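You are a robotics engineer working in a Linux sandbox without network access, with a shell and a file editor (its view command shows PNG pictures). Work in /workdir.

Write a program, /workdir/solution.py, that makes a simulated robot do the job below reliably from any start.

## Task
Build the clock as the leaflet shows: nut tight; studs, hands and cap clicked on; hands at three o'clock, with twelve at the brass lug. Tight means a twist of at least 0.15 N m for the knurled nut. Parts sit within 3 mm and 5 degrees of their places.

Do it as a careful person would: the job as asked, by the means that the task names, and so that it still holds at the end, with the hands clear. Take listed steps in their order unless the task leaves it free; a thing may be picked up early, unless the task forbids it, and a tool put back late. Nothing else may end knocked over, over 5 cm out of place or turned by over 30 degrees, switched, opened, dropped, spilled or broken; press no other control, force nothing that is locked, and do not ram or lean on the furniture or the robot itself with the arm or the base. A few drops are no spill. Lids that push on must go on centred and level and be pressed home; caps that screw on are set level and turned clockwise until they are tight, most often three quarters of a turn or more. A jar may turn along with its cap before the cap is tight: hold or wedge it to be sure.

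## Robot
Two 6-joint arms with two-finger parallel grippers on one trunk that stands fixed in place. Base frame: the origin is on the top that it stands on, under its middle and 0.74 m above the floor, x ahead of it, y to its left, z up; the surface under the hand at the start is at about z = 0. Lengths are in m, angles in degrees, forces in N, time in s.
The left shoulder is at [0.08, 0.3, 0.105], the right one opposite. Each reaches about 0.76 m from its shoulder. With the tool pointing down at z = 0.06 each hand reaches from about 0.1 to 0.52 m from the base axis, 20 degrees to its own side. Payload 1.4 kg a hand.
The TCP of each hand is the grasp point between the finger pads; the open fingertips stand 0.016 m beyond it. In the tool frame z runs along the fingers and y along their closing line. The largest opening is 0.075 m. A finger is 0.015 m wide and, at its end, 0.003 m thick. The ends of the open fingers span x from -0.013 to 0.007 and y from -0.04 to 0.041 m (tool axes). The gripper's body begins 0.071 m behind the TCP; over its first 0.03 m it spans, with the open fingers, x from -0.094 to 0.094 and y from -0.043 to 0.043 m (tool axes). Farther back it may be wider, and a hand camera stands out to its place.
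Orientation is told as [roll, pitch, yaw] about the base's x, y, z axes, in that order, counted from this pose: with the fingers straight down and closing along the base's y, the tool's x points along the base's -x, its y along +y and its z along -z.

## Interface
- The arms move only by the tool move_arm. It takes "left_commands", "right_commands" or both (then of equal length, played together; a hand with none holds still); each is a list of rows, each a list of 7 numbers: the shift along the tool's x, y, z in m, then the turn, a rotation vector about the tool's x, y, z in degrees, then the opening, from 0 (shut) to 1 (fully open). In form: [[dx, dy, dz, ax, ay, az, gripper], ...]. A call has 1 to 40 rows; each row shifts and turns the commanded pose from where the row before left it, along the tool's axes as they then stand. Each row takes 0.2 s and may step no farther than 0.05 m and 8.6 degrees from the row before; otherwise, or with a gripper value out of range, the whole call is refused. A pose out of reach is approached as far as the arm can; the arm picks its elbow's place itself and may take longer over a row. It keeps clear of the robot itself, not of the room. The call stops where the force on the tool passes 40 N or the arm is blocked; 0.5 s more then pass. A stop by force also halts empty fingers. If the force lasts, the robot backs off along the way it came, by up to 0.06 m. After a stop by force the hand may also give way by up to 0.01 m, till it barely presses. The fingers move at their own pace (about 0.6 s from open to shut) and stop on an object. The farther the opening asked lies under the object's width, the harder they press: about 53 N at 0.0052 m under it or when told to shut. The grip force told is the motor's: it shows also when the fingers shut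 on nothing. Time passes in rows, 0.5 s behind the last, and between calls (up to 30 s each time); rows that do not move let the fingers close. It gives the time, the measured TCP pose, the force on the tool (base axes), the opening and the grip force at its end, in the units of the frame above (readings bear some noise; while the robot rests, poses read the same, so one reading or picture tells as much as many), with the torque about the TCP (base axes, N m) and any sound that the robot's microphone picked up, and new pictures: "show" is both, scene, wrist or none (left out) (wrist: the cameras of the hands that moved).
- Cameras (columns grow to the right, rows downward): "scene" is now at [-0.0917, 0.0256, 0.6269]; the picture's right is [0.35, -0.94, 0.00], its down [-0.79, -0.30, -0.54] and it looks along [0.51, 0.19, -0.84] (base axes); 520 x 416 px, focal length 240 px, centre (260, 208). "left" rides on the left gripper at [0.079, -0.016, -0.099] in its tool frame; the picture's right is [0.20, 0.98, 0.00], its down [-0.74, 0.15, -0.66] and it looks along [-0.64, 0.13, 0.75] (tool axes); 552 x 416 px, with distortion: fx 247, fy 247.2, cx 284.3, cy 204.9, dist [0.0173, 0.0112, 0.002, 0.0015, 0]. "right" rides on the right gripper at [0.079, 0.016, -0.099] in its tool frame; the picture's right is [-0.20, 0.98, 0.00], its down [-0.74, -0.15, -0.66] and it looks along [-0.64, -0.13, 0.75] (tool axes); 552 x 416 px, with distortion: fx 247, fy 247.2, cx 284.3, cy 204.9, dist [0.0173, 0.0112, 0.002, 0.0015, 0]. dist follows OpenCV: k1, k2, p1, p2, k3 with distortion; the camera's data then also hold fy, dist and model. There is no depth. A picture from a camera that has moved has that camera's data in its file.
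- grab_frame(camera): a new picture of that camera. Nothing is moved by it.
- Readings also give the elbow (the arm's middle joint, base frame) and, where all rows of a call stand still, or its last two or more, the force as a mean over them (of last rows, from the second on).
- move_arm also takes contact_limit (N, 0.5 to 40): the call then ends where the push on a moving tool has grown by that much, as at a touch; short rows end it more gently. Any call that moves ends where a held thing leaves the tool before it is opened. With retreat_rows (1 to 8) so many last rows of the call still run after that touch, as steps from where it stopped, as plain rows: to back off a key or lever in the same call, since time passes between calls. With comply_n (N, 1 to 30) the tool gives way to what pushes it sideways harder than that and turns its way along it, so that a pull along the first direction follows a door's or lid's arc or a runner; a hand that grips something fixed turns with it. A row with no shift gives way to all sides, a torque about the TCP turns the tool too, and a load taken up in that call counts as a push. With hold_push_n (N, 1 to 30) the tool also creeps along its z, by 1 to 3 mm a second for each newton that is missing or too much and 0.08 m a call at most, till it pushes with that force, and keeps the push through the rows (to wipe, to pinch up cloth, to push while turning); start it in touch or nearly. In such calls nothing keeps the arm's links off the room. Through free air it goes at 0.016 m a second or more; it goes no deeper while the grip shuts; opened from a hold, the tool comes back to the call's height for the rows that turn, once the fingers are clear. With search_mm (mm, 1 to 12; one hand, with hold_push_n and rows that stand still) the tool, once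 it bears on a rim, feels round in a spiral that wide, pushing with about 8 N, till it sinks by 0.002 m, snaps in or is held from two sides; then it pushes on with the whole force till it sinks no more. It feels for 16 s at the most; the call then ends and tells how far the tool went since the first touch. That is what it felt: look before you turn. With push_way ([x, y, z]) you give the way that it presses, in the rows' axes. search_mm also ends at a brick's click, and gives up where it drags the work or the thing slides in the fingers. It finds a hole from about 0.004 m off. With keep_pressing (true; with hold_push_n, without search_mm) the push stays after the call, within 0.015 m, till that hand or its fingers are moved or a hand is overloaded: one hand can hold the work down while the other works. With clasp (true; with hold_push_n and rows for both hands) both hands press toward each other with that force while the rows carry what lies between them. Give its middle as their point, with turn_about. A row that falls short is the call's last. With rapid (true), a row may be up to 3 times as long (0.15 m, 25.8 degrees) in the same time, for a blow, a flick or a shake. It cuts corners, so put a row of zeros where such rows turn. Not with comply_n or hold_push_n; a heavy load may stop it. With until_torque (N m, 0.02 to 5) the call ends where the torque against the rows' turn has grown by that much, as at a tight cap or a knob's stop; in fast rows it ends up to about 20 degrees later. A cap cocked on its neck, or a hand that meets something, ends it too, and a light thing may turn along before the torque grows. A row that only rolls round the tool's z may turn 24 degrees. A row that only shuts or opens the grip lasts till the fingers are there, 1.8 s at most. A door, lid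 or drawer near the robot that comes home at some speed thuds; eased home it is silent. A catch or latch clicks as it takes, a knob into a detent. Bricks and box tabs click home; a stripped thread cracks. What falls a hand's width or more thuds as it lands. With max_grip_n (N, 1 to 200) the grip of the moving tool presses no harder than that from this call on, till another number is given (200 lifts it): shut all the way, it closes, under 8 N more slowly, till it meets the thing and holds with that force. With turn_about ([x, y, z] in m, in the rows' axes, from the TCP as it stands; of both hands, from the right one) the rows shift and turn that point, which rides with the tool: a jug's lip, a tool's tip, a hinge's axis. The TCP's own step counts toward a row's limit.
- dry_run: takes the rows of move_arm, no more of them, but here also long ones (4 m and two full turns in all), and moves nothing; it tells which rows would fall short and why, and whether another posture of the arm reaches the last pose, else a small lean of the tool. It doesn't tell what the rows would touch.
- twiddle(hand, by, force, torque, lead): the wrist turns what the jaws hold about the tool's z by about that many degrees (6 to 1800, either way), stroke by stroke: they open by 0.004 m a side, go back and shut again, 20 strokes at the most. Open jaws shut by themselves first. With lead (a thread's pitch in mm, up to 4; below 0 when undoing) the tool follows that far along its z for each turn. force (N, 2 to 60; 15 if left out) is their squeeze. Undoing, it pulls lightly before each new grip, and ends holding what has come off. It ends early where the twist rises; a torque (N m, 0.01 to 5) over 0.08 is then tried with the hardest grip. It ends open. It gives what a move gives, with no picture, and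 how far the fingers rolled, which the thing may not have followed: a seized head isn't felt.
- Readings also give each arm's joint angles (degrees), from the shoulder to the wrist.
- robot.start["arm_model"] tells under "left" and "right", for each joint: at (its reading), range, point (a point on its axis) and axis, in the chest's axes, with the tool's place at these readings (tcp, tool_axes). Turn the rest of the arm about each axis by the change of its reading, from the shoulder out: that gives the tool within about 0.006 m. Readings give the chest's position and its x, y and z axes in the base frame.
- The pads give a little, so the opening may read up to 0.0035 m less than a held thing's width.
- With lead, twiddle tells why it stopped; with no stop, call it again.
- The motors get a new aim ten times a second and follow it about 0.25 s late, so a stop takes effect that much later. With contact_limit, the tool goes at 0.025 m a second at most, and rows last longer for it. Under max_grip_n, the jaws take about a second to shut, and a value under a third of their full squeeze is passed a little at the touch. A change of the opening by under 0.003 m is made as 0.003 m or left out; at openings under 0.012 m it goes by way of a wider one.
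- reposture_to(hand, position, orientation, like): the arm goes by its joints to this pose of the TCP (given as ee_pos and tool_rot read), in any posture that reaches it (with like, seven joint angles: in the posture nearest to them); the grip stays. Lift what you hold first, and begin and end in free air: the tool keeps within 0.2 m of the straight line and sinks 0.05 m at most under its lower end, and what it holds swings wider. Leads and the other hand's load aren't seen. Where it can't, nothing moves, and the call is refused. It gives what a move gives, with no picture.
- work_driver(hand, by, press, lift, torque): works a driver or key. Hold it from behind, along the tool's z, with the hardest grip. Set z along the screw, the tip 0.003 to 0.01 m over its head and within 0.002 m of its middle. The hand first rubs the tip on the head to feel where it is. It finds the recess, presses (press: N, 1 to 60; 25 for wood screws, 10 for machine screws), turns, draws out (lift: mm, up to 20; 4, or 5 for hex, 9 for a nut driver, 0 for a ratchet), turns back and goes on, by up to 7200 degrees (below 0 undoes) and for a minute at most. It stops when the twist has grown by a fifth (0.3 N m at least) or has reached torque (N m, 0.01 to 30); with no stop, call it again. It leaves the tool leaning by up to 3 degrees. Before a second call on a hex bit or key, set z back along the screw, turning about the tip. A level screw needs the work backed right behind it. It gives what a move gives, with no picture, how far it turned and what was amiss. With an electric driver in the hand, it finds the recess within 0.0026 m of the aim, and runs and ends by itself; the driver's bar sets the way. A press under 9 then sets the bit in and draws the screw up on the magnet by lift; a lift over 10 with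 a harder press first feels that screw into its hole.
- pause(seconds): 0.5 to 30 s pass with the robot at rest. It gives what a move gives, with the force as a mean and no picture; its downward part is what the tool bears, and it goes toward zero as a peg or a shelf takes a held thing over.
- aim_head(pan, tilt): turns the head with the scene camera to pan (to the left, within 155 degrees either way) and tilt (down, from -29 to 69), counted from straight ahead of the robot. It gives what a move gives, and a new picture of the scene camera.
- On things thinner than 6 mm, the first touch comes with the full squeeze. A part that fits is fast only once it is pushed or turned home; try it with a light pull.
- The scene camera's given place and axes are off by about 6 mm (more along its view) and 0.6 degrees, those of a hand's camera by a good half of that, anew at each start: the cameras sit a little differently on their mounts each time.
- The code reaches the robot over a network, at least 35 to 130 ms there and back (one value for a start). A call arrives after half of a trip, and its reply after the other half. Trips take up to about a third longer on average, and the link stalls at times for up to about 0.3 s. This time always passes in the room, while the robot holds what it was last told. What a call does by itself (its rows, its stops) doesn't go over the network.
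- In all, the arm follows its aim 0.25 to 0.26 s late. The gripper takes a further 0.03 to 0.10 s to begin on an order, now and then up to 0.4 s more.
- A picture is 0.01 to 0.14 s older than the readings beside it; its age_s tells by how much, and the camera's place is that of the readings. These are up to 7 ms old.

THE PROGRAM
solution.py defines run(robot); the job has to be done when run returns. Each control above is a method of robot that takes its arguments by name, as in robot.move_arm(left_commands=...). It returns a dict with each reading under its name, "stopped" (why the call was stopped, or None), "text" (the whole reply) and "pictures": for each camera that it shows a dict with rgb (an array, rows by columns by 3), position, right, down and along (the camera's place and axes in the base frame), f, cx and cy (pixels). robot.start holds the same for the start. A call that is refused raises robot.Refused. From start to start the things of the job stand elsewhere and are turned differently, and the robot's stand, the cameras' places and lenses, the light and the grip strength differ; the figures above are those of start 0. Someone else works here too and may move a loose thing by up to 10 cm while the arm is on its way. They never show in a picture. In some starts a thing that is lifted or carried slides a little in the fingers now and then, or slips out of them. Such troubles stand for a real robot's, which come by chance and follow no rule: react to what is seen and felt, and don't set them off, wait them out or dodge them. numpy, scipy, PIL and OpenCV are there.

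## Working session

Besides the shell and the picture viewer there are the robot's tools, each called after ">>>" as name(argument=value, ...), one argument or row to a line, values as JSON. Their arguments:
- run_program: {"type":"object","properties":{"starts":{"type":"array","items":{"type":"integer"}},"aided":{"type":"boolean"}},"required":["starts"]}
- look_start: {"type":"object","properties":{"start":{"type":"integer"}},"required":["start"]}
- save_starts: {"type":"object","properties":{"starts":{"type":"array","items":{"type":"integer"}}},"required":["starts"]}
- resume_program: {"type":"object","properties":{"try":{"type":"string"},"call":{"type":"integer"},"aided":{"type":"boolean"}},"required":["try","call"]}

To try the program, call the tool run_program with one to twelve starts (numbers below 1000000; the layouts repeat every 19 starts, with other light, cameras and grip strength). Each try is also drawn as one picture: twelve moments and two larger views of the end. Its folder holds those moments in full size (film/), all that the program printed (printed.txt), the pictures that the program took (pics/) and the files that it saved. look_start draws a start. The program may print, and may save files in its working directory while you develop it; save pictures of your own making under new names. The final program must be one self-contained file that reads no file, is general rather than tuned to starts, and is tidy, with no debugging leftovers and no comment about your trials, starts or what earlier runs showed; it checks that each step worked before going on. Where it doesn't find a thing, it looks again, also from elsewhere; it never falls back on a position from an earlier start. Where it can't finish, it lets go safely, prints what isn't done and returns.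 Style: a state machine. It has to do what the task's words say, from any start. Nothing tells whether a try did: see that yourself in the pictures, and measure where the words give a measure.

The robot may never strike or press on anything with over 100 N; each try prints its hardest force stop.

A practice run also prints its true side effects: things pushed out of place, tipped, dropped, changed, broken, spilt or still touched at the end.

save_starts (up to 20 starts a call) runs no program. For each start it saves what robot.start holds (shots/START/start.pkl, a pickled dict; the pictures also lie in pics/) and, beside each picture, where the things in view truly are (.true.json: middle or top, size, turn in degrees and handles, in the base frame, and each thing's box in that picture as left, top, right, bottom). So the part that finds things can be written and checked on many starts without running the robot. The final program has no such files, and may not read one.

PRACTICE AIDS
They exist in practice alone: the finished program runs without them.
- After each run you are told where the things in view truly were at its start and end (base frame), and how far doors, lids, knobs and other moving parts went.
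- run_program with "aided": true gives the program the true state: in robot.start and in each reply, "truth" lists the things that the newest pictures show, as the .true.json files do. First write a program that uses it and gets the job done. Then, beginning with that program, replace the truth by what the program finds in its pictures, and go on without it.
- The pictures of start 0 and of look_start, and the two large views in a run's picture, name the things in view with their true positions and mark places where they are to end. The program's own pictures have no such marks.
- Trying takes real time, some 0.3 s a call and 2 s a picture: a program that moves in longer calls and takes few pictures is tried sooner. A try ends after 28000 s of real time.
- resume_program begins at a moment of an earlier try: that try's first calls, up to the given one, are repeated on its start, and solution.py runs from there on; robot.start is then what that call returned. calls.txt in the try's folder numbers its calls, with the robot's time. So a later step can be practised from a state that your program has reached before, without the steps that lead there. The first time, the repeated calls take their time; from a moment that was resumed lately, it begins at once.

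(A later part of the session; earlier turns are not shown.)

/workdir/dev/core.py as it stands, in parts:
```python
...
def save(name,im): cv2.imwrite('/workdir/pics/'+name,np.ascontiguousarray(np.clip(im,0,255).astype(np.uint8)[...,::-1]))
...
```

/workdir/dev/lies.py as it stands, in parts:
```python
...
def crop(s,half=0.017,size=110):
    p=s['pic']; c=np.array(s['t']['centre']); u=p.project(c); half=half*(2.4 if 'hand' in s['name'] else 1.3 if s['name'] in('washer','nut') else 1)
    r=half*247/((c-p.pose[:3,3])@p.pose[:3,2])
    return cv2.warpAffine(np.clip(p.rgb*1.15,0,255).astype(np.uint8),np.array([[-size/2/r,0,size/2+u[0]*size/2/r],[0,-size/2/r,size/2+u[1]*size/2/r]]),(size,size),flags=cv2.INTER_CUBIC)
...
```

View /workdir/runs/047_start102/film.png

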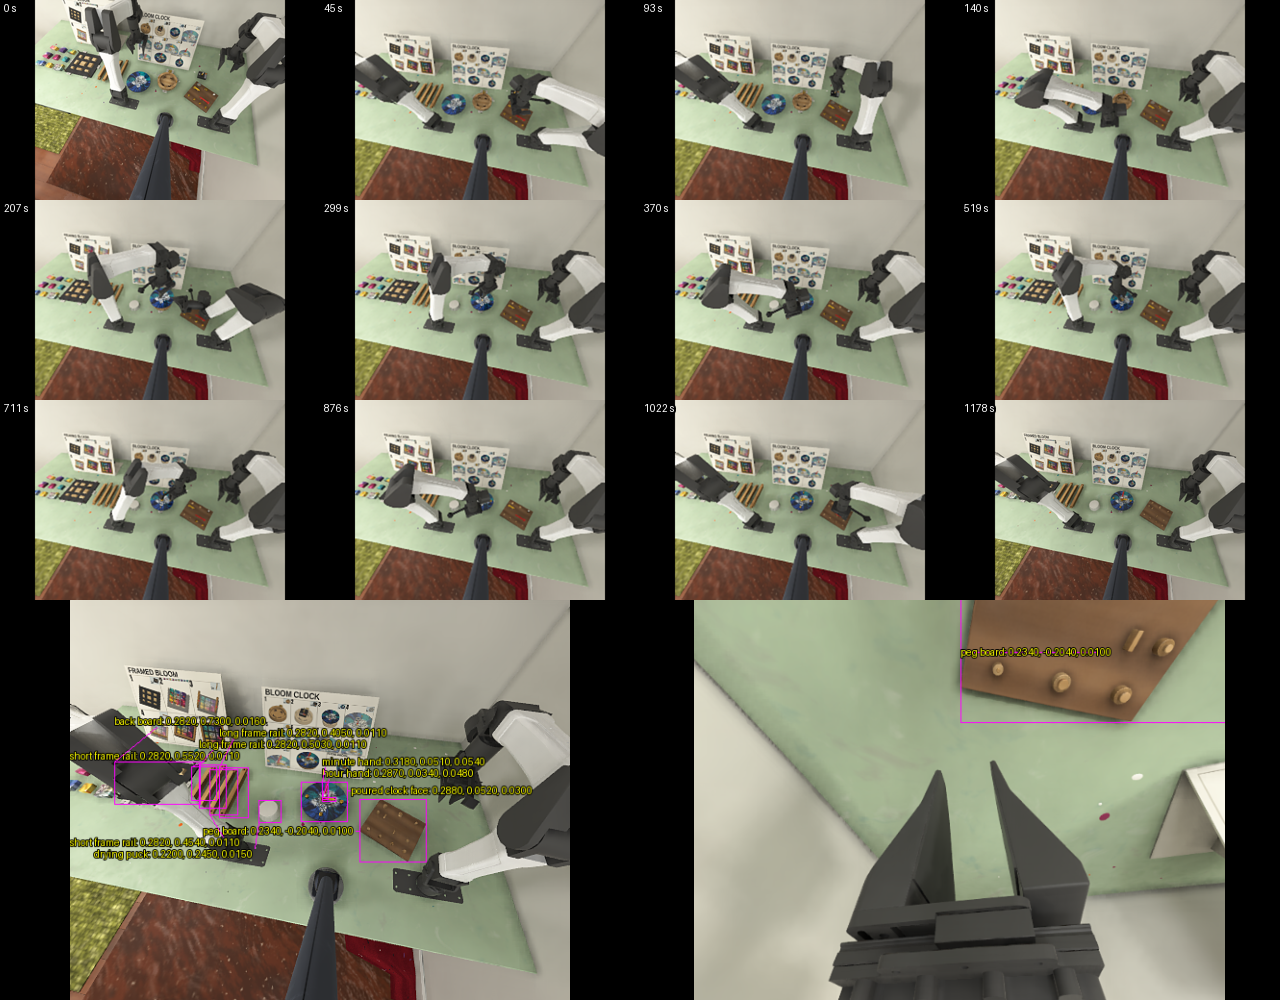

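```bash
cd /workdir && cp solution.py dev/final_047.py && ls runs/047_start102 runs/047_start102/film && ls runs/047_start102/pics | tail -5 && tail -20 runs/047_start102/calls.txt | cut -c1-200
```

```text
runs/047_start102:
calls.txt
film
film.png
pics
printed.txt
solution.py

runs/047_start102/film:
00_0s.png
01_45s.png
02_93s.png
03_140s.png
04_207s.png
05_299s.png
06_370s.png
07_519s.png
08_711s.png
09_876s.png
10_1022s.png
11_1178s.png
800_left.png
803_left.json
803_left.png
812_left.json
812_left.png
740 1153.5 s grab_frame
741 1154.5 s move_arm
742 1155.3 s move_arm
743 1156.5 s move_arm
744 1157.3 s move_arm
745 1158.3 s move_arm
746 1158.4 s grab_frame
747 1159.5 s move_arm
748 1161.0 s move_arm
749 1161.1 s grab_frame
750 1162.3 s move_arm
751 1163.8 s move_arm
752 1165.5 s move_arm
753 1166.9 s move_arm
754 1167.9 s move_arm
755 1169.3 s move_arm
756 1170.3 s move_arm
757 1171.2 s move_arm
758 1171.3 s grab_frame
759 1178.1 s move_arm
```

```bash
cd /workdir && cat > dev/ends.py <<'E'
import sys,glob
from PIL import Image,ImageDraw
ds=sorted(glob.glob('/workdir/runs/%s_start*'%sys.argv[1]))
W,H=440,330
im=Image.new('RGB',(W*4,H*((len(ds)+3)//4)))
for i,d in enumerate(ds):
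    ps=sorted(glob.glob(d+'/pics/*_left.png'),key=lambda p:int(p.split('/')[-1].split('_')[0]))
    p=Image.open(ps[-1]).convert('RGB').crop((110,0,460,262)).resize((W,H),Image.LANCZOS)
    ImageDraw.Draw(p).text((4,4),d.split('/')[-1],fill=(255,0,0))
    im.paste(p,(W*(i%4),H*(i//4)))
im.save('/tmp/ends_%s.png'%sys.argv[1])
E
python dev/ends.py 047
```

```text
(no output)
```

View /tmp/ends_047.png

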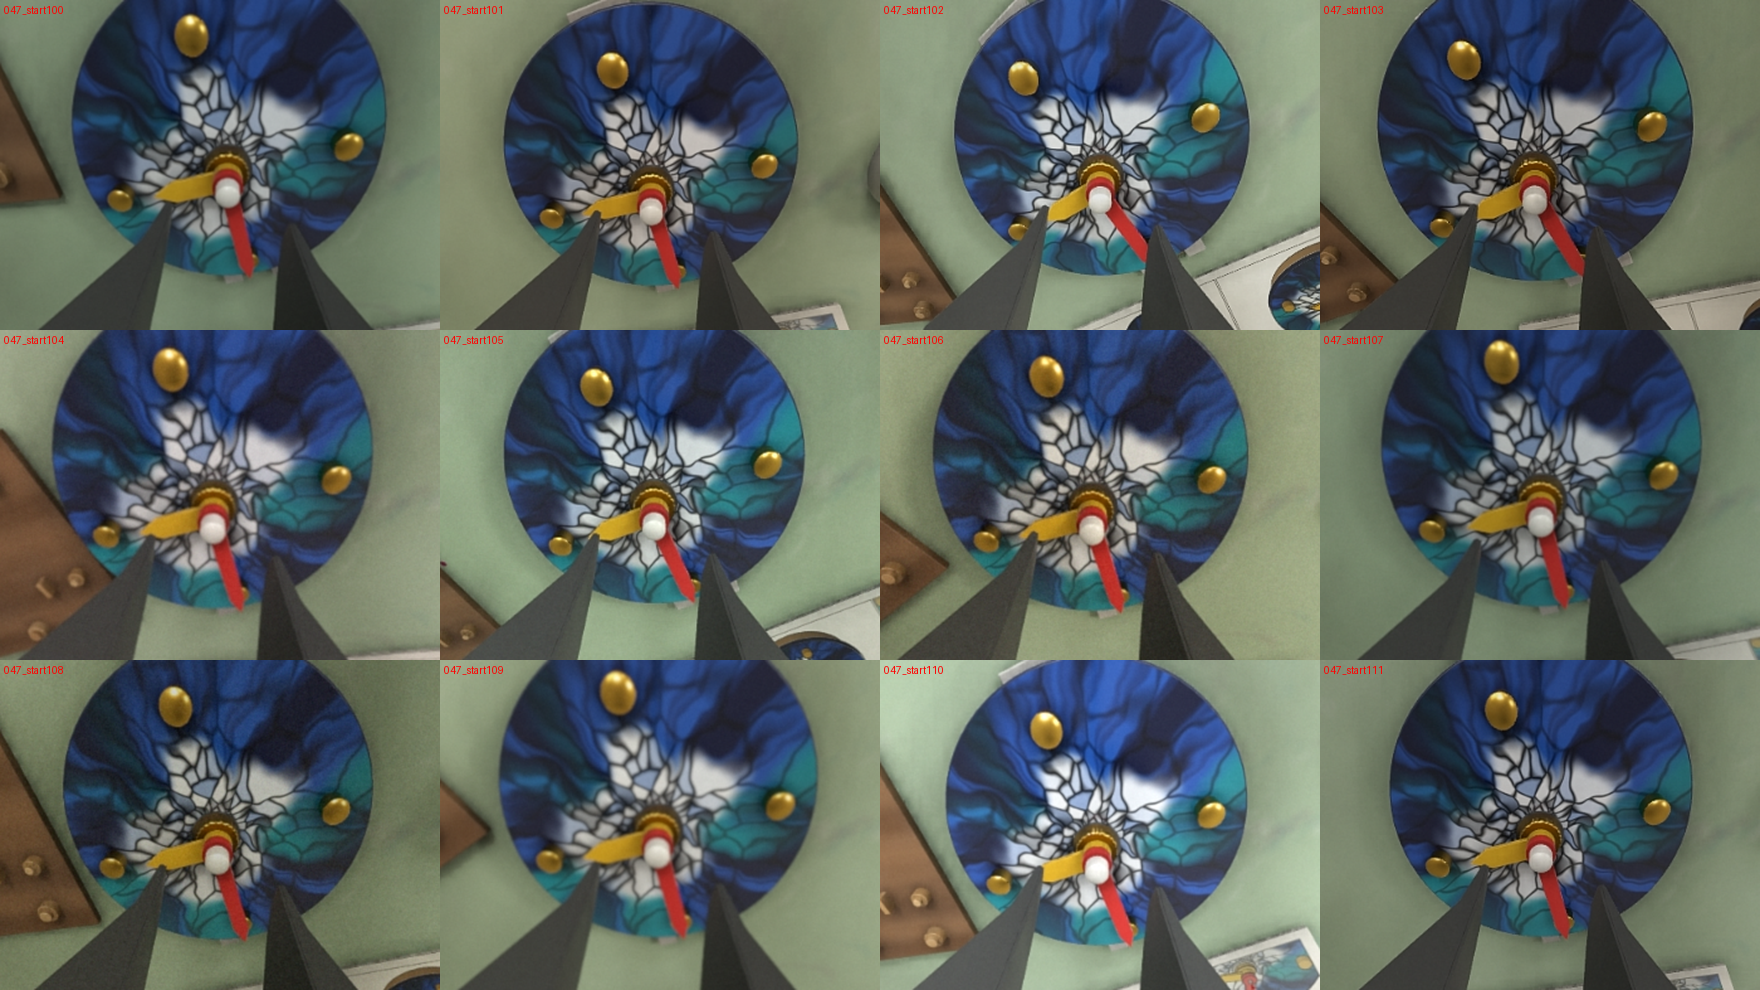

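```bash
cd /workdir && python - <<'E'
import glob
from PIL import Image,ImageDraw
ps=sorted(glob.glob('runs/047_start102/pics/*_left.png'),key=lambda p:int(p.split('/')[-1].split('_')[0]))
print(len(ps))
sel=ps[-40::5][:8]
im=Image.new('RGB',(4*414,2*312))
for i,p in enumerate(sel):
    q=Image.open(p).convert('RGB').resize((414,312)); ImageDraw.Draw(q).text((4,4),p.split('/')[-1],fill=(255,0,0)); im.paste(q,(414*(i%4),312*(i//4)))
im.save('/tmp/s102.png')
E
```

```text
95
```

View /tmp/s102.png

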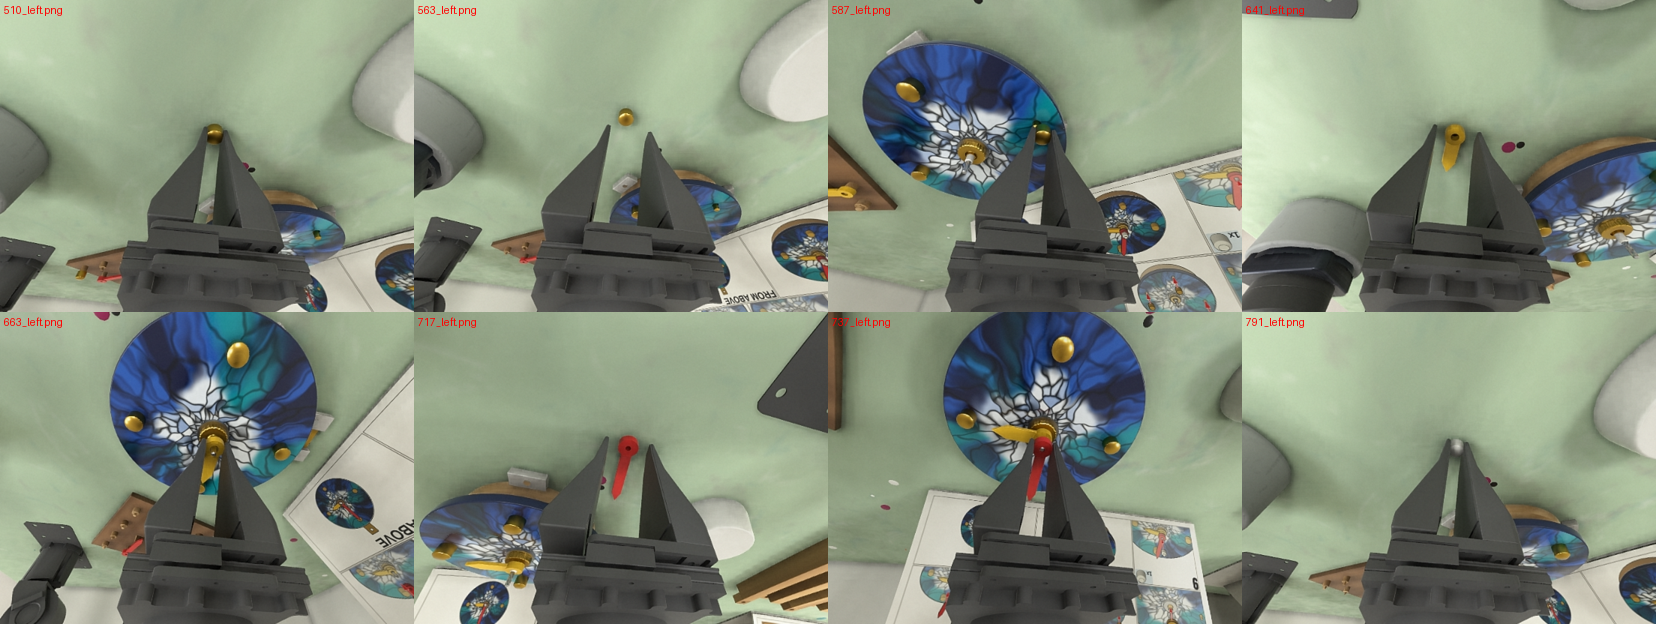

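```bash
cd /workdir && cat src/b_vision.py src/c_models.py src/c_survey.py
```

```text
# ---------------------------------------------------------------- pictures

class Picture:
    """One camera picture, colour-balanced on the green table top, with its lens and pose."""

    def __init__(self, data):
        self.pose = frame(data['position'], square_up([data['right'], data['down'], data['along']]))
        self.focal = np.array([data['f'], data.get('fy', data['f'])], float)
        self.middle = np.array([data['cx'], data['cy']]) - 0.5
        self.lens = np.array(data.get('dist', [0] * 5), float)
        raw = np.asarray(data['rgb'], np.float32)
        self.height, self.width = raw.shape[:2]
        self.rgb = cv2.GaussianBlur(raw * self._balance(raw), (0, 0), 0.6)
        self.cover = []
        self._slopes = None

    @staticmethod
    def _balance(raw):
        pixels = cv2.blur(raw, (5, 5))[::4, ::4].reshape(-1, 3) + 1
        tint = np.log(pixels[:, [0, 2]] / pixels[:, [1]])
        green = (pixels[:, 1] > 45) & (tint.sum(1) < -0.25) & (tint.max(1) < 0.02) & (tint.min(1) > -0.55)
        if green.sum() < 200:
            return np.ones(3, np.float32)
        return (PAINT['table'] / np.median(pixels[green] / pixels[green][:, [1]], 0)
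                / np.percentile(pixels[green, 1], 70)).astype(np.float32)

    def project(self, points):
        local = (np.asarray(points, float) - self.pose[:3, 3]) @ self.pose[:3, :3]
        x, y = np.moveaxis(local[..., :2] / np.maximum(local[..., 2:], 0.005), -1, 0)
        k1, k2, p1, p2, k3 = self.lens
        r2 = np.minimum(x * x + y * y, 4)
        gain = 1 + r2 * (k1 + r2 * (k2 + r2 * k3))
        return np.stack([x * gain + 2 * p1 * x * y + p2 * (r2 + 2 * x * x),
                         y * gain + 2 * p2 * x * y + p1 * (r2 + 2 * y * y)], -1) * self.focal + self.middle

    def inside(self, pixels, border=3):
        return ((pixels >= border) & (pixels < [self.width - border, self.height - border])).all(-1)

    def sample(self, pixels, image=None):
        grid = pixels.astype(np.float32)
        return cv2.remap(self.rgb if image is None else image, grid[..., 0], grid[..., 1],
                         cv2.INTER_LINEAR, borderMode=cv2.BORDER_REPLICATE)

    def slopes(self):
        """Colour gradients along columns and rows, relative to the local brightness."""
        if self._slopes is None:
            soft = cv2.GaussianBlur(self.rgb, (0, 0), 1.2)
            level = soft.mean(2, keepdims=True) + 8
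            self._slopes = np.dstack([np.gradient(soft, axis=1), np.gradient(soft, axis=0)]) / level
        return self._slopes


# ---------------------------------------------------------------- fitting models to pictures

Solid = namedtuple('Solid', 'corners paint traced convex', defaults=(True, True))
Edges = namedtuple('Edges', 'points pixels normals probes paints')
Fit = namedtuple('Fit', 'pose quality count weight')


def fill(mask, outline, value):
    cv2.fillPoly(mask, [np.round(np.clip(outline, -3000, 3000) * 16).astype(np.int32)], value, shift=4)


def silhouette(picture, points, convex=True):
    """The outline of a convex solid or of a flat polygon, as indices and as pixels."""
    pixels = picture.project(points)
    if convex:
        order = cv2.convexHull(pixels.astype(np.float32), returnPoints=False)[:, 0]
    else:
        order = np.arange(len(pixels))[::1 if cv2.contourArea(pixels.astype(np.float32), True) > 0 else -1]
    return order, pixels[order]


def cover_mask(picture):
    """Pixels that the gripper hides, or may hide."""
    mask = np.zeros((picture.height, picture.width), np.uint8)
    for points in picture.cover:
        fill(mask, silhouette(picture, points)[1], 1)
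    return cv2.dilate(mask, np.ones((5, 5), np.uint8)) > 0


def colour_probe(inner, outer):
    """Weights on R, G, B that give about 1 for the step between two paints, whatever the light."""
    lighter = np.clip(np.log(inner.sum() / outer.sum()), -1, 1)
    probe = inner / norm(inner) - outer / norm(outer) + 0.12 * lighter
    return probe * ((inner + outer).mean() / 2 + 8) / (probe @ (inner - outer))


def visible_edges(picture, solids, pose, ground='table', spacing=2.0):
    """Points on the outlines of convex solids, painted in their order, with the colour step at each."""
    labels = np.zeros((picture.height, picture.width), np.uint8)
    outlines = []
    for number, solid in enumerate(solids, 1):
        order, outline = silhouette(picture, carry(pose, solid.corners), solid.convex)
        fill(labels, outline, number)
        outlines.append((solid.corners[order], outline))
    if picture.cover:
        labels[cover_mask(picture)] = 255
    paints = [ground] + [solid.paint for solid in solids]
    found = []
    for number, (solid, (corners, outline)) in enumerate(zip(solids, outlines), 1):
        if not solid.traced:
            continue
        sides = np.roll(outline, -1, 0) - outline
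        lengths = np.hypot(*sides.T) + 1e-9
        spans = np.minimum(lengths, 300)
        ends = np.cumsum(spans)
        along = np.arange(spacing / 2, ends[-1], spacing)
        side = np.searchsorted(ends, along)
        share = (1 - (ends[side] - along) / spans[side])[:, None]
        points = corners[side] * (1 - share) + np.roll(corners, -1, 0)[side] * share
        normals = sides[side, ::-1] * [1, -1] / lengths[side, None]
        pixels = picture.project(carry(pose, points))
        shown = picture.inside(pixels, 4)
        points, pixels, normals = points[shown], pixels[shown], normals[shown]
        inner, outer = (labels[tuple(np.round(pixels + reach * normals).astype(int).T[::-1])] for reach in (-1, 2))
        for behind in np.unique(outer[(inner == number) & (outer < number)]):
            other = paints[behind]
            if other is not None and other != solid.paint:
                pick = (inner == number) & (outer == behind)
                probe = colour_probe(PAINT[solid.paint], PAINT[other])
                found.append((points[pick], pixels[pick], normals[pick], np.tile(probe, (pick.sum(), 1)),
                              np.full(pick.sum(), number - 1)))
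    if not found:
        return None
    return Edges(*map(np.concatenate, zip(*found)))


def edge_offsets(picture, edges, pixels, window):
    """How far along its normal each edge lies from where it is expected, and how plain it is."""
    steps = np.arange(-2 * window - 2, 2 * window + 2.1, 0.5)
    colours = picture.sample(pixels[:, None] + steps[:, None] * edges.normals[:, None])
    profile = np.einsum('nsc,nc->ns', colours, edges.probes)
    level = colours.mean(2)
    step = profile[:, :-4] - profile[:, 4:]
    before, here, after = step[:, :-2], step[:, 1:-1], step[:, 2:]
    strength = here / ((level[:, 1:-5] + level[:, 5:-1]) / 2 + 8)
    where = steps[3:-3] + 0.25 * (before - after) / np.minimum(before + after - 2 * here, -1e-6)
    plain = np.where((here >= before) & (here > after), np.clip(strength / 0.4, 0, 1), 0)
    best = np.argmax(plain ** 2 * np.exp(-0.5 * np.minimum((where / window) ** 2, 50)), 1)
    rows = np.arange(len(best))
    return np.clip(where[rows, best], -50, 50), plain[rows, best]


def slide(picture, edges, reach):
    """The shift in the picture, within reach pixels, that best lays the edges on it, and its score."""
    slopes = np.pad(picture.slopes(), ((reach, reach), (reach, reach), (0, 0)))
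    total = np.zeros((2 * reach + 1, 2 * reach + 1), np.float32)
    chosen = np.arange(0, len(edges.pixels), 1 + len(edges.pixels) // 250)
    for i in chosen:
        column, row = np.round(edges.pixels[i]).astype(int)
        weights = -np.outer(edges.normals[i], edges.probes[i]).ravel().astype(np.float32)
        total += np.clip(slopes[row:row + 2 * reach + 1, column:column + 2 * reach + 1] @ weights / 0.14, 0, 1)
    row, column = np.unravel_index(total.argmax(), total.shape)
    return np.array([column - reach, row - reach], float), total.max() / len(chosen)


def fit_model(picture, solids, guess, spread, reach=0, ground='table'):
    """The pose of a model, near a guess that may be off by spread (three shifts, three turns)."""
    spread = np.asarray(spread, float)
    step = np.zeros(6)

    def linearise(edges):
        pixels = picture.project(carry(nudge(guess, step * spread), edges.points))
        moved = [picture.project(carry(nudge(guess, (step + 0.01 * unit) * spread), edges.points))
                 for unit in np.eye(6)]
        return pixels, np.stack(moved, -1) / 0.01 - pixels[..., None] / 0.01

    if reach:
        edges = visible_edges(picture, solids, guess, ground)
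        if edges is None:
            return Fit(guess, 0.0, 0, np.zeros((6, 6)))
        offset, _ = slide(picture, edges, reach)
        motion = linearise(edges)[1].mean(0)
        step = motion.T @ np.linalg.solve(motion @ motion.T + 0.25 * np.eye(2), offset)
    for window in (10, 7) * (reach >= 20) + (4, 3, 2, 1.5, 1, 1):
        edges = visible_edges(picture, solids, nudge(guess, step * spread), ground)
        if edges is None:
            return Fit(guess, 0.0, 0, np.zeros((6, 6)))
        pixels, motion = linearise(edges)
        offsets, plain = edge_offsets(picture, edges, pixels, window)
        rates = np.einsum('nk,nkj->nj', edges.normals, motion)
        change = np.zeros(6)
        for _ in range(5):
            misfit = offsets - rates @ change
            weights = plain ** 2 / (1 + (misfit / (0.6 * window)) ** 2) ** 2
            weight = rates.T * weights @ rates
            change = np.linalg.solve(weight + np.eye(6), rates.T @ (weights * offsets) - step)
        step = step + change
    quality = float(np.mean(np.minimum(1.5 * plain, 1) * (np.abs(misfit) < 1.2)))
    return Fit(nudge(guess, step * spread), quality, len(plain), weight / np.outer(spread, spread))



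def recognise(picture, solids, guesses, spread, reach, ground='table'):
    """The best fit from the three most promising of many guesses."""
    def promise(guess):
        edges = visible_edges(picture, solids, guess, ground)
        return 0 if edges is None else slide(picture, edges, reach)[1] * min(1, len(edges.pixels) / 20)

    guesses = sorted(guesses, key=promise, reverse=True)[:3]
    return max((fit_model(picture, solids, guess, spread, reach, ground) for guess in guesses),
               key=lambda fit: fit.quality)


def turnings(pose, step, span=180):
    return [pose @ turn(z=angle * DEG) for angle in np.arange(-span, span, step)]

# ---------------------------------------------------------------- what the things look like (sizes in mm)

PAINT = {name: np.array(rgb, float) for name, rgb in dict(
    table=(118, 135, 103), wood=(132, 109, 69), wall=(104, 93, 60), floor=(100, 80, 50), dark=(44, 33, 22),
    grey=(120, 122, 109), brass=(112, 85, 24), black=(42, 43, 38), blue=(28, 54, 76), hole=(30, 33, 27),
    board=(83, 65, 43), edge=(60, 56, 38), white=(155, 159, 142), steel=(85, 89, 78), red=(145, 43, 35),
    yellow=(165, 138, 40), orange=(134, 91, 46), mirror=(60, 62, 56)).items()}

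FLOOR, GUIDE_TOP, RIM, FACE_TOP, PIN_TOP = 10, 19, 26, 34, 41
BOARD_TOP, STAND_TOP = 7, 30
COLLAR_TOP, SLEEVE_TOP, SHAFT_TOP = 45, 52, 63
PINS = [(64, 0), (0, -64), (-64, 0), (0, 64)]
FINGERTIP = 15


def sheet(outline, z):
    return np.c_[outline, np.full(len(outline), z)] * MM


def prism(outline, low, high):
    return np.vstack([sheet(outline, low), sheet(outline, high)])


def ring(radius, x=0.0, y=0.0):
    angles = np.linspace(0, 2 * np.pi, 96 if radius > 20 else 32, endpoint=False)
    return np.c_[x + radius * np.cos(angles), y + radius * np.sin(angles)]


def oblong(x0, x1, y0, y1, pieces=1):
    corners = np.array([(x0, y0), (x1, y0), (x1, y1), (x0, y1)], float)
    return np.linspace(corners, np.roll(corners, -1, 0), pieces, endpoint=False, axis=1).reshape(-1, 2)


def cylinder(radius, low, high, x=0.0, y=0.0):
    return prism(ring(radius, x, y), low, high)


def domed(radius, low, shoulder, top_radius, top, x=0.0, y=0.0):
    return np.vstack([cylinder(radius, low, shoulder, x, y), sheet(ring(top_radius, x, y), top)])


def block(x0, x1, y0, y1, low, high):
    return prism(oblong(x0, x1, y0, y1), low, high)


def placed(solids, pose):
    return [solid._replace(corners=carry(pose, solid.corners)) for solid in solids]


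def untraced(solids):
    return [solid._replace(traced=False) for solid in solids]


def clock_hand(paint, length, shoulder, half_width):
    outline = np.array([(0, -half_width), (shoulder, -half_width), (length, 0), (shoulder, half_width),
                        (0, half_width)])
    return [Solid(prism(outline, 2, 4.7), paint), Solid(cylinder(8, 0, 6), paint)]


CLAMPS = ([Solid(sheet(oblong(70, 112, -13, 13), 2.5), 'brass')]
          + [Solid(sheet(oblong(84, 116, 12.8 * side, 28.8 * side), 7.5), 'grey') for side in (-1, 1)]
          + [Solid(carry(turn(z=angle * DEG), sheet(oblong(73, 89, -16, 16), 7.5)), 'grey')
             for angle in (60, 180, 300)])
TUB = [Solid(cylinder(72, 0, RIM), 'wall', False), Solid(sheet(ring(60), RIM), 'floor', False)]
GUIDES = [Solid(block(x0 * along - 4, 36.2 * along - 4, y0 * across, 32.2 * across, FLOOR + 0.6, GUIDE_TOP), 'dark')
          for along in (-1, 1) for across in (-1, 1) for x0, y0 in ((32.6, 15.2), (20.8, 28.6))]
RIM_BAND = [Solid(sheet(np.vstack([ring(72), [(72, 0), (56.7, 0)], ring(56.7)[::-1]]), RIM), 'wood', convex=False)]
CASE_PINS = [Solid(domed(2.8, RIM, PIN_TOP - 0.5, 1.8, PIN_TOP + 0.5, x, y), 'brass') for x, y in PINS]
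CASE = CLAMPS + TUB + GUIDES + RIM_BAND + CASE_PINS
BOARD_OUTLINE = oblong(-90, 90, -81.5, 81.5, 6)
BOARD = [Solid(sheet(BOARD_OUTLINE, 0), 'edge', traced=False, convex=False),
         Solid(sheet(BOARD_OUTLINE, BOARD_TOP), 'board', convex=False)]
MOVEMENT_BOX = [Solid(block(-35.45, 27.4, -27.5, 27.5, 0.4, 16), 'black'),
                Solid(sheet(np.array([(25.7, 0), (15.2, 7.3), (15.2, -7.3)]), 16), 'white'),
                Solid(sheet(oblong(-33.6, -19.2, -12.3, 24.8), 16), 'grey'),
                Solid(sheet(oblong(-33.6, -19.2, -24.8, -12.3), 16), 'orange')]
SPINDLE = [Solid(cylinder(4.75, 16, 34.8), 'brass'), Solid(cylinder(3.25, 34.8, 41.6), 'white'),
           Solid(cylinder(2, 41.6, 52.9), 'steel')]
MOVEMENT = MOVEMENT_BOX + SPINDLE
FACE = ([Solid(cylinder(85, 0, 8), 'blue')] + [Solid(sheet(ring(3.6, x, y), 8), 'hole') for x, y in PINS]
        + [Solid(sheet(ring(20), 8), 'white', False), Solid(sheet(ring(5.3), 8), 'hole')])
WASHER = [Solid(sheet(ring(13.8), 3), 'mirror')]
NUT = [Solid(cylinder(11.3, 0, 6), 'brass')]
STUD = [Solid(domed(6.8, 0, 8.8, 5.5, 10), 'brass')]
HOUR_HAND = clock_hand('yellow', 42, 30, 6)
MINUTE_HAND = clock_hand('red', 68, 55.5, 4.5)
CAP = [Solid(domed(6.2, 0, 6.7, 5.1, 8.3), 'white')]

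Part = namedtuple('Part', 'model width hold stock seat ledges probe')
"""width: between the fingers; hold: of the fingertips above its bottom; stock: its place on the peg board;
seat: its place in the case; ledges: heights above the seat where it can catch on its way down;
probe: how far off the middle it is sure to rest on the first ledge."""
PARTS = {
    'movement': Part(MOVEMENT, 56, 3, None, at(0, 0, FLOOR), (9,), 0),
    'face': Part(FACE, 8, 2, None, at(0, 0, RIM), (), 0),
    'washer': Part(WASHER, 28, -3, at(-60, 58.8, 16), at(0, 0, FACE_TOP), (29, 18, 11), 8),
    'nut': Part(NUT, 23, -1, at(0, 58.8, 16), at(0, 0, 37), (26, 15), 7),
    **{'stud at %d' % hour: Part(STUD, 14, 3, at(x, -61.4, 16), at(*pin, FACE_TOP), (7,), 4.5)
       for hour, x, pin in zip((12, 3, 6, 9), (-66, -22, 22, 66), PINS)},
    'hour hand': Part(HOUR_HAND, 16, 1.5, at(-70, 18.4, 16), at(0, 0, COLLAR_TOP, -90), (18, 7), 5),
    'minute hand': Part(MINUTE_HAND, 16, 1.5, at(60, -21.4, 16, 180), at(0, 0, SLEEVE_TOP), (11,), 4.5),
    'cap': Part(CAP, 12, 2.5, at(60, 58.8, 16), at(0, 0, 58), (5,), 3.5)}
HANDS = ('hour hand', 'minute hand')
POINTED = ('movement', *HANDS)


def resting(name, place):
    """The pose of a part on a flat top: a hand tips over until its point touches."""
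    droop = {'hour hand': 3.5 * DEG, 'minute hand': 2 * DEG}.get(name, 0.0)
    return levelled(place) @ shift(z=8 * MM * droop) @ turn(y=droop)


def clock(fitted):
    """The case with these parts on it."""
    def seated(name):
        return placed(PARTS[name].model, PARTS[name].seat) if name in fitted else []

    def spindle(index, low):
        piece = placed(SPINDLE, PARTS['movement'].seat)[index]
        return [piece._replace(corners=np.maximum(piece.corners, (-1, -1, low * MM)))]

    if 'face' not in fitted:
        return CLAMPS + TUB + GUIDES + RIM_BAND + seated('movement') + CASE_PINS
    solids = seated('face')
    for name, (x, y) in zip(list(PARTS)[4:8], PINS):
        solids += seated(name) or [Solid(domed(2.8, FACE_TOP, PIN_TOP - 0.5, 1.8, PIN_TOP + 0.5, x, y), 'brass')]
    solids += seated('washer') + (seated('nut') or spindle(0, 37 if 'washer' in fitted else FACE_TOP))
    solids += seated('hour hand') or spindle(1, COLLAR_TOP)
    return solids + seated('minute hand') + (seated('cap') or spindle(2, 58 if 'minute hand' in fitted else 0))


def fingertips(opening):
    """The ends of both fingers, in the tool frame."""
    corners = [(6.5, 0, 13.5), (5, 0, 15), (-5.4, 0, 15), (6.5, 2.4, 13.5), (5, 2.4, 15), (-5.4, 2.4, 15),
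               (6.5, 0, -10), (-26.8, 0, -10), (5.9, 7, -10), (-26.8, 9, -10)]
    return [Solid(np.array([(x, side * (opening / 2 / MM + 0.2 + y), z) for x, y, z in corners]) * MM, 'black')
            for side in (-1, 1)]


def gripper_shape(opening, tips=True):
    """Convex pieces of the gripper, in the tool frame."""
    pieces = [block(-90, 20, -65, 65, -100, -58)]
    sections = [(-10, -28, 9), (-30, -46, 16), (-60, -60, 27)]
    for side in (-1, 1):
        for pair in zip(sections, sections[1:]):
            pieces.append(np.array([(x, side * (opening / 2 / MM + y), z) for z, far, thick in pair
                                    for x in (7, far) for y in (0, thick)]) * MM)
    return pieces + [solid.corners for solid in fingertips(opening) if tips]


# ---------------------------------------------------------------- finding things roughly, by colour and outline

def colour_mask(picture, kind):
    """Where the picture shows one kind of surface."""
    rgb = picture.rgb + 2
    red, blue, light = np.log(rgb[..., 0] / rgb[..., 1]), np.log(rgb[..., 2] / rgb[..., 1]), rgb.mean(2)
    masks = {'brown': (red > 0.06) & (blue < -0.25) & (light > 30),
             'blue': (blue - red > 0.25) & (red < -0.2),
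             'black': (light < 62) & (abs(red) < 0.2) & (abs(blue + 0.1) < 0.25),
             'white': (light > 85) & (abs(red - 0.01) < 0.085) & (blue > -0.22),
             'mirror': (abs(light - 62) < 30) & (abs(red - 0.02) < 0.11) & (abs(blue + 0.14) < 0.12),
             'brass': (abs(red - 0.22) < 0.24) & (blue < -0.62),
             'yellow': (abs(red - 0.18) < 0.15) & (blue < -0.8) & (light > 55),
             'red': red > 0.65}
    return masks[kind] & ~cover_mask(picture)


def find_outline(picture, kind, outline, height, headings=(0,), area=(0, 0.66, -0.42, 0.48), cell=3 * MM):
    """Scores and poses at which an outline (mm) at this height is filled and its surroundings are not; best first."""
    reach = int(np.abs(outline).max() * 1.42 * MM / cell) + 8
    xs, ys = (np.arange(low - reach * cell, high + reach * cell, cell) for low, high in (area[:2], area[2:]))
    pixels = picture.project(np.stack(np.meshgrid(xs, ys, [height * MM], indexing='ij'), -1)[:, :, 0])
    plan = picture.sample(pixels, colour_mask(picture, kind).astype(np.float32)) * picture.inside(pixels)
    scores = []
    for yaw in headings:
        inner = np.zeros((2 * reach + 1, 2 * reach + 1), np.uint8)
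        fill(inner, (outline @ rotation((0, 0, yaw))[:2, :2].T * MM / cell)[:, ::-1] + reach, 1)
        outer = cv2.dilate(inner, cv2.getStructuringElement(cv2.MORPH_ELLIPSE, (13, 13))) - inner
        scores.append(cv2.filter2D(plan, -1, inner / inner.sum() - outer / outer.sum())[reach:-reach, reach:-reach])
    best, found = np.max(scores, 0), []
    for _ in range(4):
        i, j = np.unravel_index(best.argmax(), best.shape)
        yaw = headings[np.argmax([score[i, j] for score in scores])]
        found.append((float(best[i, j]), shift(xs[i + reach], ys[j + reach]) @ turn(z=yaw)))
        cv2.circle(best, (int(j), int(i)), reach // 2, -1, -1)
    return found


def coverage(picture, solids, pose):
    """How much of what is in view of a model of one paint has that paint's colour."""
    mask = np.zeros((picture.height, picture.width), np.uint8)
    for solid in placed(solids, pose):
        fill(mask, silhouette(picture, solid.corners)[1], 1)
    shown = (cv2.erode(mask, np.ones((3, 3), np.uint8)) > 0) & ~cover_mask(picture)
    return float(colour_mask(picture, solids[0].paint)[shown].sum() / max(shown.sum(), 30))


def find_part(picture, name, ground, around, radius):
    """Scores and poses at which a small part may lie on a flat top at this height."""
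    model = PARTS[name].model
    corners = np.vstack([solid.corners for solid in model]) / MM
    outline = cv2.convexHull(corners[:, :2].astype(np.float32))[:, 0]
    headings = np.arange(0, 360, 10) * DEG if name in HANDS else [0]
    area = (np.array([-radius, radius]) + around[:2, None]).ravel()
    found = find_outline(picture, model[0].paint, outline, ground / MM + 0.7 * corners[:, 2].max(), headings, area,
                         1.5 * MM)
    return [(score, resting(name, shift(z=ground) @ pose)) for score, pose in found]


OUTLINES = {'case': ('brown', ring(73), 20, [0]),
            'board': ('brown', BOARD_OUTLINE, BOARD_TOP, np.arange(-180, 0, 3) * DEG),
            'face': ('blue', ring(85), 36, [0]),
            'movement': ('black', oblong(-33, 33, -30, 30), 10, np.arange(0, 90, 15) * DEG),
            'leaflet': ('white', oblong(0, 30, -215, 215), 0, np.arange(-30, 31, 2) * DEG)}
```

```bash
cd /workdir && cat dev/t43.py dev/lies.py dev/drops.py dev/build.sh; cat src/a_geom.py | sed -n 1,108p
```

```text
from lies import *
import time
from multiprocessing import Pool
S=samples(); pairs=[S[i:i+2] for i in range(0,len(S),2)]
pairs=[p for p in pairs if len(p)==2 and p[0]['t']==p[1]['t']]
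pairs.sort(key=lambda p:(p[0]['name'][:4],p[0]['t']['tilt']))
BORE={'stud':3.1,'cap':2.3}
def hyps(name,yaw):
    if name in HANDS: return [(yaw,t) for t in (3,-10,-20,13)]
    ring_=np.arange(0,360,15)*DEG
    if name=='washer': return [(0,0)]+[(y,22) for y in ring_[::2]]
    if name=='nut': return [(0,0)]+[(y,22) for y in ring_[::2]]+[(y,90) for y in ring_[:12]]
    return [(0,0),(0,180)]+[(y,88) for y in ring_]
def lying(name,point,yaw,tip):
    att=turn(z=yaw)@turn(y=tip*DEG); corners=np.vstack([s.corners for s in PARTS[name].model])
    mid=carry(att,(0,0,corners[:,2].max()/2))
    return frame(point-(*mid[:2],carry(att,corners)[:,2].min()))@att
def model_for(name,pic,pose):
    m=PARTS[name].model; k=name.split()[0]
    if k in BORE:
        ray=pic.pose[:3,3]-pose[:3,3]
        if -pose[:3,2]@ray/norm(ray)>0.2: m=m+[Solid(sheet(ring(BORE[k]),0),'bore' if k=='stud' else 'steel')]
    return m
PAINT['bore']=np.array([50,36,12.])
def one(pair):
    name=pair[0]['name']; rig=pair[0]['job'].rig; g=pair[0]['ground']; c=np.r_[pair[0]['t']['centre'][:2],g]
    found=find_part(pair[0]['pic'],name,g,c,0.04 if name in HANDS else 0.012); sc,place=found[0]
    H=hyps(name,heading(place)); sc_=np.zeros((len(H),2)); poses=[]
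    scen=placed(BOARD,rig.places['board'])
    for i,(y,t) in enumerate(H):
        pose=lying(name,np.r_[place[:2,3],g],y,t); row=[]
        for j,s in enumerate(pair):
            lev=frame(pose[:3,3]); m=placed(model_for(name,s['pic'],pose),inverse(lev)@pose)
            f=fit_before(s['pic'],m,lev,np.array([8,8,.3,.1,.1,6 if name in HANDS else .1])*POSE_UNITS,10,scen)
            e=visible_edges(s['pic'],untraced(placed(scen,inverse(f.pose)))+m,f.pose)
            if e is None: row.append((m,f.pose)); continue
            o,pl=edge_offsets(s['pic'],e,e.pixels,1.5)
            sc_[i,j]=SCORE(f,o,pl); row.append((m,f.pose))
        poses.append(row)
    tot=sc_.sum(1); b=tot.argmax(); tilts=np.array([h[1] for h in H])
    best={t:round(float(tot[tilts==t].max()),1) for t in dict.fromkeys(tilts.tolist())}
    ims=[]
    for s,(m,p) in zip(pair,poses[b]):
        im=overlay(s['pic'],[(untraced(placed(scen,inverse(p)))+m,p)],4,pad=8); ims.append(cv2.resize(im,(110,110),interpolation=cv2.INTER_AREA))
    cv2.putText(ims[0],'%d>%d'%(pair[0]['t']['tilt'],H[b][1]),(2,11),0,0.4,(255,255,0),1)
    flip=[tot[i] for i,(y,t) in enumerate(H) if t==H[b][1] and abs(wrap(y-H[b][0]))>2]
    return '%s %s spot %.2f true %d -> %d yaw %d (views %s) %s flip %s'%(pair[0]['run'],name[:6],sc,pair[0]['t']['tilt'],H[b][1],H[b][0]/DEG,[(int(round(H[k][0]/DEG)),H[k][1]) for k in sc_.argmax(0)],best,round(max(flip,default=0),1)),ims
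def SCORE(f,o,pl): return float(np.sum(np.minimum(1.5*pl,1)*np.exp(-0.5*(o/0.6)**2)-0.3))
if __name__=='__main__':
    t=time.time()
    with Pool(8) as P: out=P.map(one,pairs)
    for l,_ in out: print(l)
    save('a.png',grid([i for _,ims in out for i in ims],12)); print(time.time()-t)
from core import *
import re,ast
def samples(run='046'):
    S=[]
    for d in sorted(glob.glob('/workdir/runs/%s_*'%run)):
        R=Rec(os.path.basename(d)); ck=sorted(glob.glob(d+'/ck_*_CHOOSE.pkl'),key=lambda f:int(f.split('_')[-2]))[1]
        job=checkpoint(ck[len('/workdir/runs/'):])
        for l in open(d+'/log.txt'):
            if 'LANDED|' in l:
                c=int(l[1:l.index(']')]); _,name,t,g=l.strip().split('|'); t=ast.literal_eval(t)
                S.append(dict(run=d[-2:],call=c,name=name,t=t,ground=float(g),pic=R.pic(c),job=job))
    return S
def crop(s,half=0.017,size=110):
    p=s['pic']; c=np.array(s['t']['centre']); u=p.project(c); half=half*(2.4 if 'hand' in s['name'] else 1.3 if s['name'] in('washer','nut') else 1)
    r=half*247/((c-p.pose[:3,3])@p.pose[:3,2])
    return cv2.warpAffine(np.clip(p.rgb*1.15,0,255).astype(np.uint8),np.array([[-size/2/r,0,size/2+u[0]*size/2/r],[0,-size/2/r,size/2+u[1]*size/2/r]]),(size,size),flags=cv2.INTER_CUBIC)
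if __name__=='__main__':
    S=samples(); S.sort(key=lambda s:(s['name'][:4],s['t']['tilt'])); ims=[]
    for s in S:
        im=crop(s); cv2.putText(im,'%d'%s['t']['tilt'],(2,11),0,0.4,(255,255,0),1); ims.append(im)
    save('a.png',grid(ims,12)); print(len(S)); print(S[0]['t'])

_DONE, _DROPPED, _RNG = [], set(), np.random.default_rng()
def _tname(self): return _NAMES.get(self.name, 'hour stud')
def _choose(self):
    if 'movement' not in self.rig.places: self.rig.places['movement'] = self.likely['movement'][0]
    self.name = next((n for n in ORDER if n not in _DONE), None); self.setbacks = []
    _DONE.append(self.name)
    return State.FINISH if self.name is None else State.PICK
def _dump(self):
    rig, arm = self.rig, self.arm
    p = rig.case[:3, 3] + (0, 0, 0.05)
    rig.travel(arm, upright(p, arm.bearing(p))); arm.glide(upright(p - (0, 0, 0.022), arm.bearing(p))); self.release(0.04, 0.04)
def _set_on(self):
    rig, arm = self.rig, self.arm
    if self.name in _DROPPED:
        arm.look(); t = min(ROBOT.truth[_tname(self)], key=lambda t: norm(np.array(t['centre']) - tip_of(arm.tool)))
        log('RESULT', self.name, 'tilt', t['tilt'], 'setbacks', len(self.setbacks)); _dump(self); return State.CHOOSE
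    _DROPPED.add(self.name)
    start = tip_of(arm.tool)
    for _ in range(200):
        p = np.r_[start[:2] + _RNG.uniform(-0.08, 0.08, 2), _RNG.uniform(0.05, 0.085)]
        tool = upright(p, arm.bearing(p) + _RNG.uniform(-1, 1), _RNG.uniform(0.2, 0.7) * (self.name not in HANDS) + _RNG.uniform(-.1, .1))
        if norm((p - rig.case[:3, 3])[:2]) > 0.12 and rig.ease(arm, [tool]) > 1: break
    rig.travel(arm, tool, 0.01); arm.set_grip(self.width + 0.008); ROBOT.pause(seconds=2); arm.rise(0.03); arm.set_grip(0)
    if not COLLECT: raise Setback('dropped on purpose')
    self.held = None; rig.park(arm); ROBOT.truth.pop(_tname(self), None); ROBOT.aim_head(pan=10, tilt=62)
    T = [t for t in ROBOT.truth.get(_tname(self), []) if not (abs(t['foot_top_z'][0] - .016) < .001 and t['tilt'] < 3) and all(norm(np.subtract(t['centre'], s)) > .004 for s in _SEEN)]
    if T:
        t = min(T, key=lambda t: norm(np.array(t['centre']) - p)); _SEEN.append(t['centre']); c = np.array(t['centre'])
        rig.places['x' + self.name] = frame((*c[:2], rig.ground(c))); POSTS['x' + self.name] = [(0, 0, 8, 15)]
        for picture in rig.views(c, rig.ground(c) + 0.06, (0, 70)):
            log('LANDED|%s|%r|%r' % (self.name, t, rig.ground(c)))
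    return State.CHOOSE
_SEEN = []
Job.choose, Job.set_on = _choose, _set_on
def _give_up(self):
    log('RESULT', self.name, 'FAILED', self.setbacks)
    if self.held is not None and self.arm.holds(self.width) and self.arm is self.rig.left: _dump(self)
    else: self.back_off()
    return State.CHOOSE
Job.give_up = _give_up
#!/bin/bash
# usage: [RESUME=path] [STOP=expr] build.sh [extra.py...]
cd /workdir; (cat src/*.py; echo; echo "RESUME = '$RESUME'"; echo "STOP = lambda job, st: ${STOP:-False}"; cat "$@" /dev/null; cat dev/rec.py) > solution.py; python -c "import ast;ast.parse(open('/workdir/solution.py').read())"
"""Builds the clock: movement, face, washer, nut, four studs, hour hand, minute hand and cap, in this order.

The head camera finds the large things roughly. The hand cameras then fit models of the parts to their pictures;
this also shows how the arms' readings are off. Each part is picked up, carried to the case, set on by sight and
by feel, made fast, and looked at before the next one is taken. `Job` is the state machine that does this.
"""
from collections import namedtuple
from contextlib import suppress
from enum import Enum, auto
from itertools import chain, product

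import cv2
import numpy as np
from scipy.spatial.transform import Rotation

MM = 0.001
DEG = np.pi / 180
UP = np.array([0, 0, 1.0])
TOOL_DOWN = np.diag([-1.0, 1.0, -1.0])


# ---------------------------------------------------------------- geometry

def rotation(vector):
    return cv2.Rodrigues(np.asarray(vector, float))[0]


def rotation_vector(matrix):
    return Rotation.from_matrix(matrix[:3, :3]).as_rotvec()


def frame(place=(0, 0, 0), axes=np.eye(3)):
    pose = np.eye(4)
    pose[:3, :3], pose[:3, 3] = axes, place
    return pose


def shift(x=0.0, y=0.0, z=0.0):
    return frame((x, y, z))


def turn(x=0.0, y=0.0, z=0.0):
    return frame(axes=rotation((x, y, z)))


def at(x, y, z=0.0, yaw=0.0):
    """A level pose, given in mm and degrees."""
    return shift(x * MM, y * MM, z * MM) @ turn(z=yaw * DEG)


def inverse(pose):
    return frame(-pose[:3, :3].T @ pose[:3, 3], pose[:3, :3].T)


def carry(pose, points):
    return np.asarray(points, float) @ pose[:3, :3].T + pose[:3, 3]


def nudge(pose, step):
    """The pose shifted by step[:3] and turned by step[3:], both in its own axes."""
    return pose @ frame(step[:3], rotation(step[3:]))


def difference(start, end):
    """The step that nudges start to end."""
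    between = inverse(start) @ end
    return np.r_[between[:3, 3], rotation_vector(between)]


def heading(pose):
    return np.arctan2(pose[1, 0], pose[0, 0])


def tilt(pose):
    return float(np.arccos(np.clip(pose[2, 2], -1, 1)))


def levelled(pose):
    return frame(pose[:3, 3]) @ turn(z=heading(pose))


def level(yaw):
    return np.array([np.cos(yaw), np.sin(yaw), 0.0])


def wrap(angle, period=2 * np.pi):
    return (angle + period / 2) % period - period / 2


def norm(vector):
    return float(np.linalg.norm(vector))


def post_gaps(balls, posts):
    """The least distance between balls (x, y, z, radius) and upright cylinders (x, y, radius, top)."""
    across = np.linalg.norm(balls[:, None, :2] - posts[:, :2], axis=2) - posts[:, 2]
    above = balls[:, 2:3] - posts[:, 3]
    return (np.hypot(np.maximum(across, 0), np.maximum(above, 0)) - balls[:, 3:]).min(initial=1)


def ball_gaps(balls, others):
    return (np.linalg.norm(balls[:, None, :3] - others[:, :3], axis=2) - balls[:, 3:] - others[:, 3]).min()


def square_up(columns):
    u, _, vt = np.linalg.svd(np.array(columns, float).T)
    return u @ vt
```

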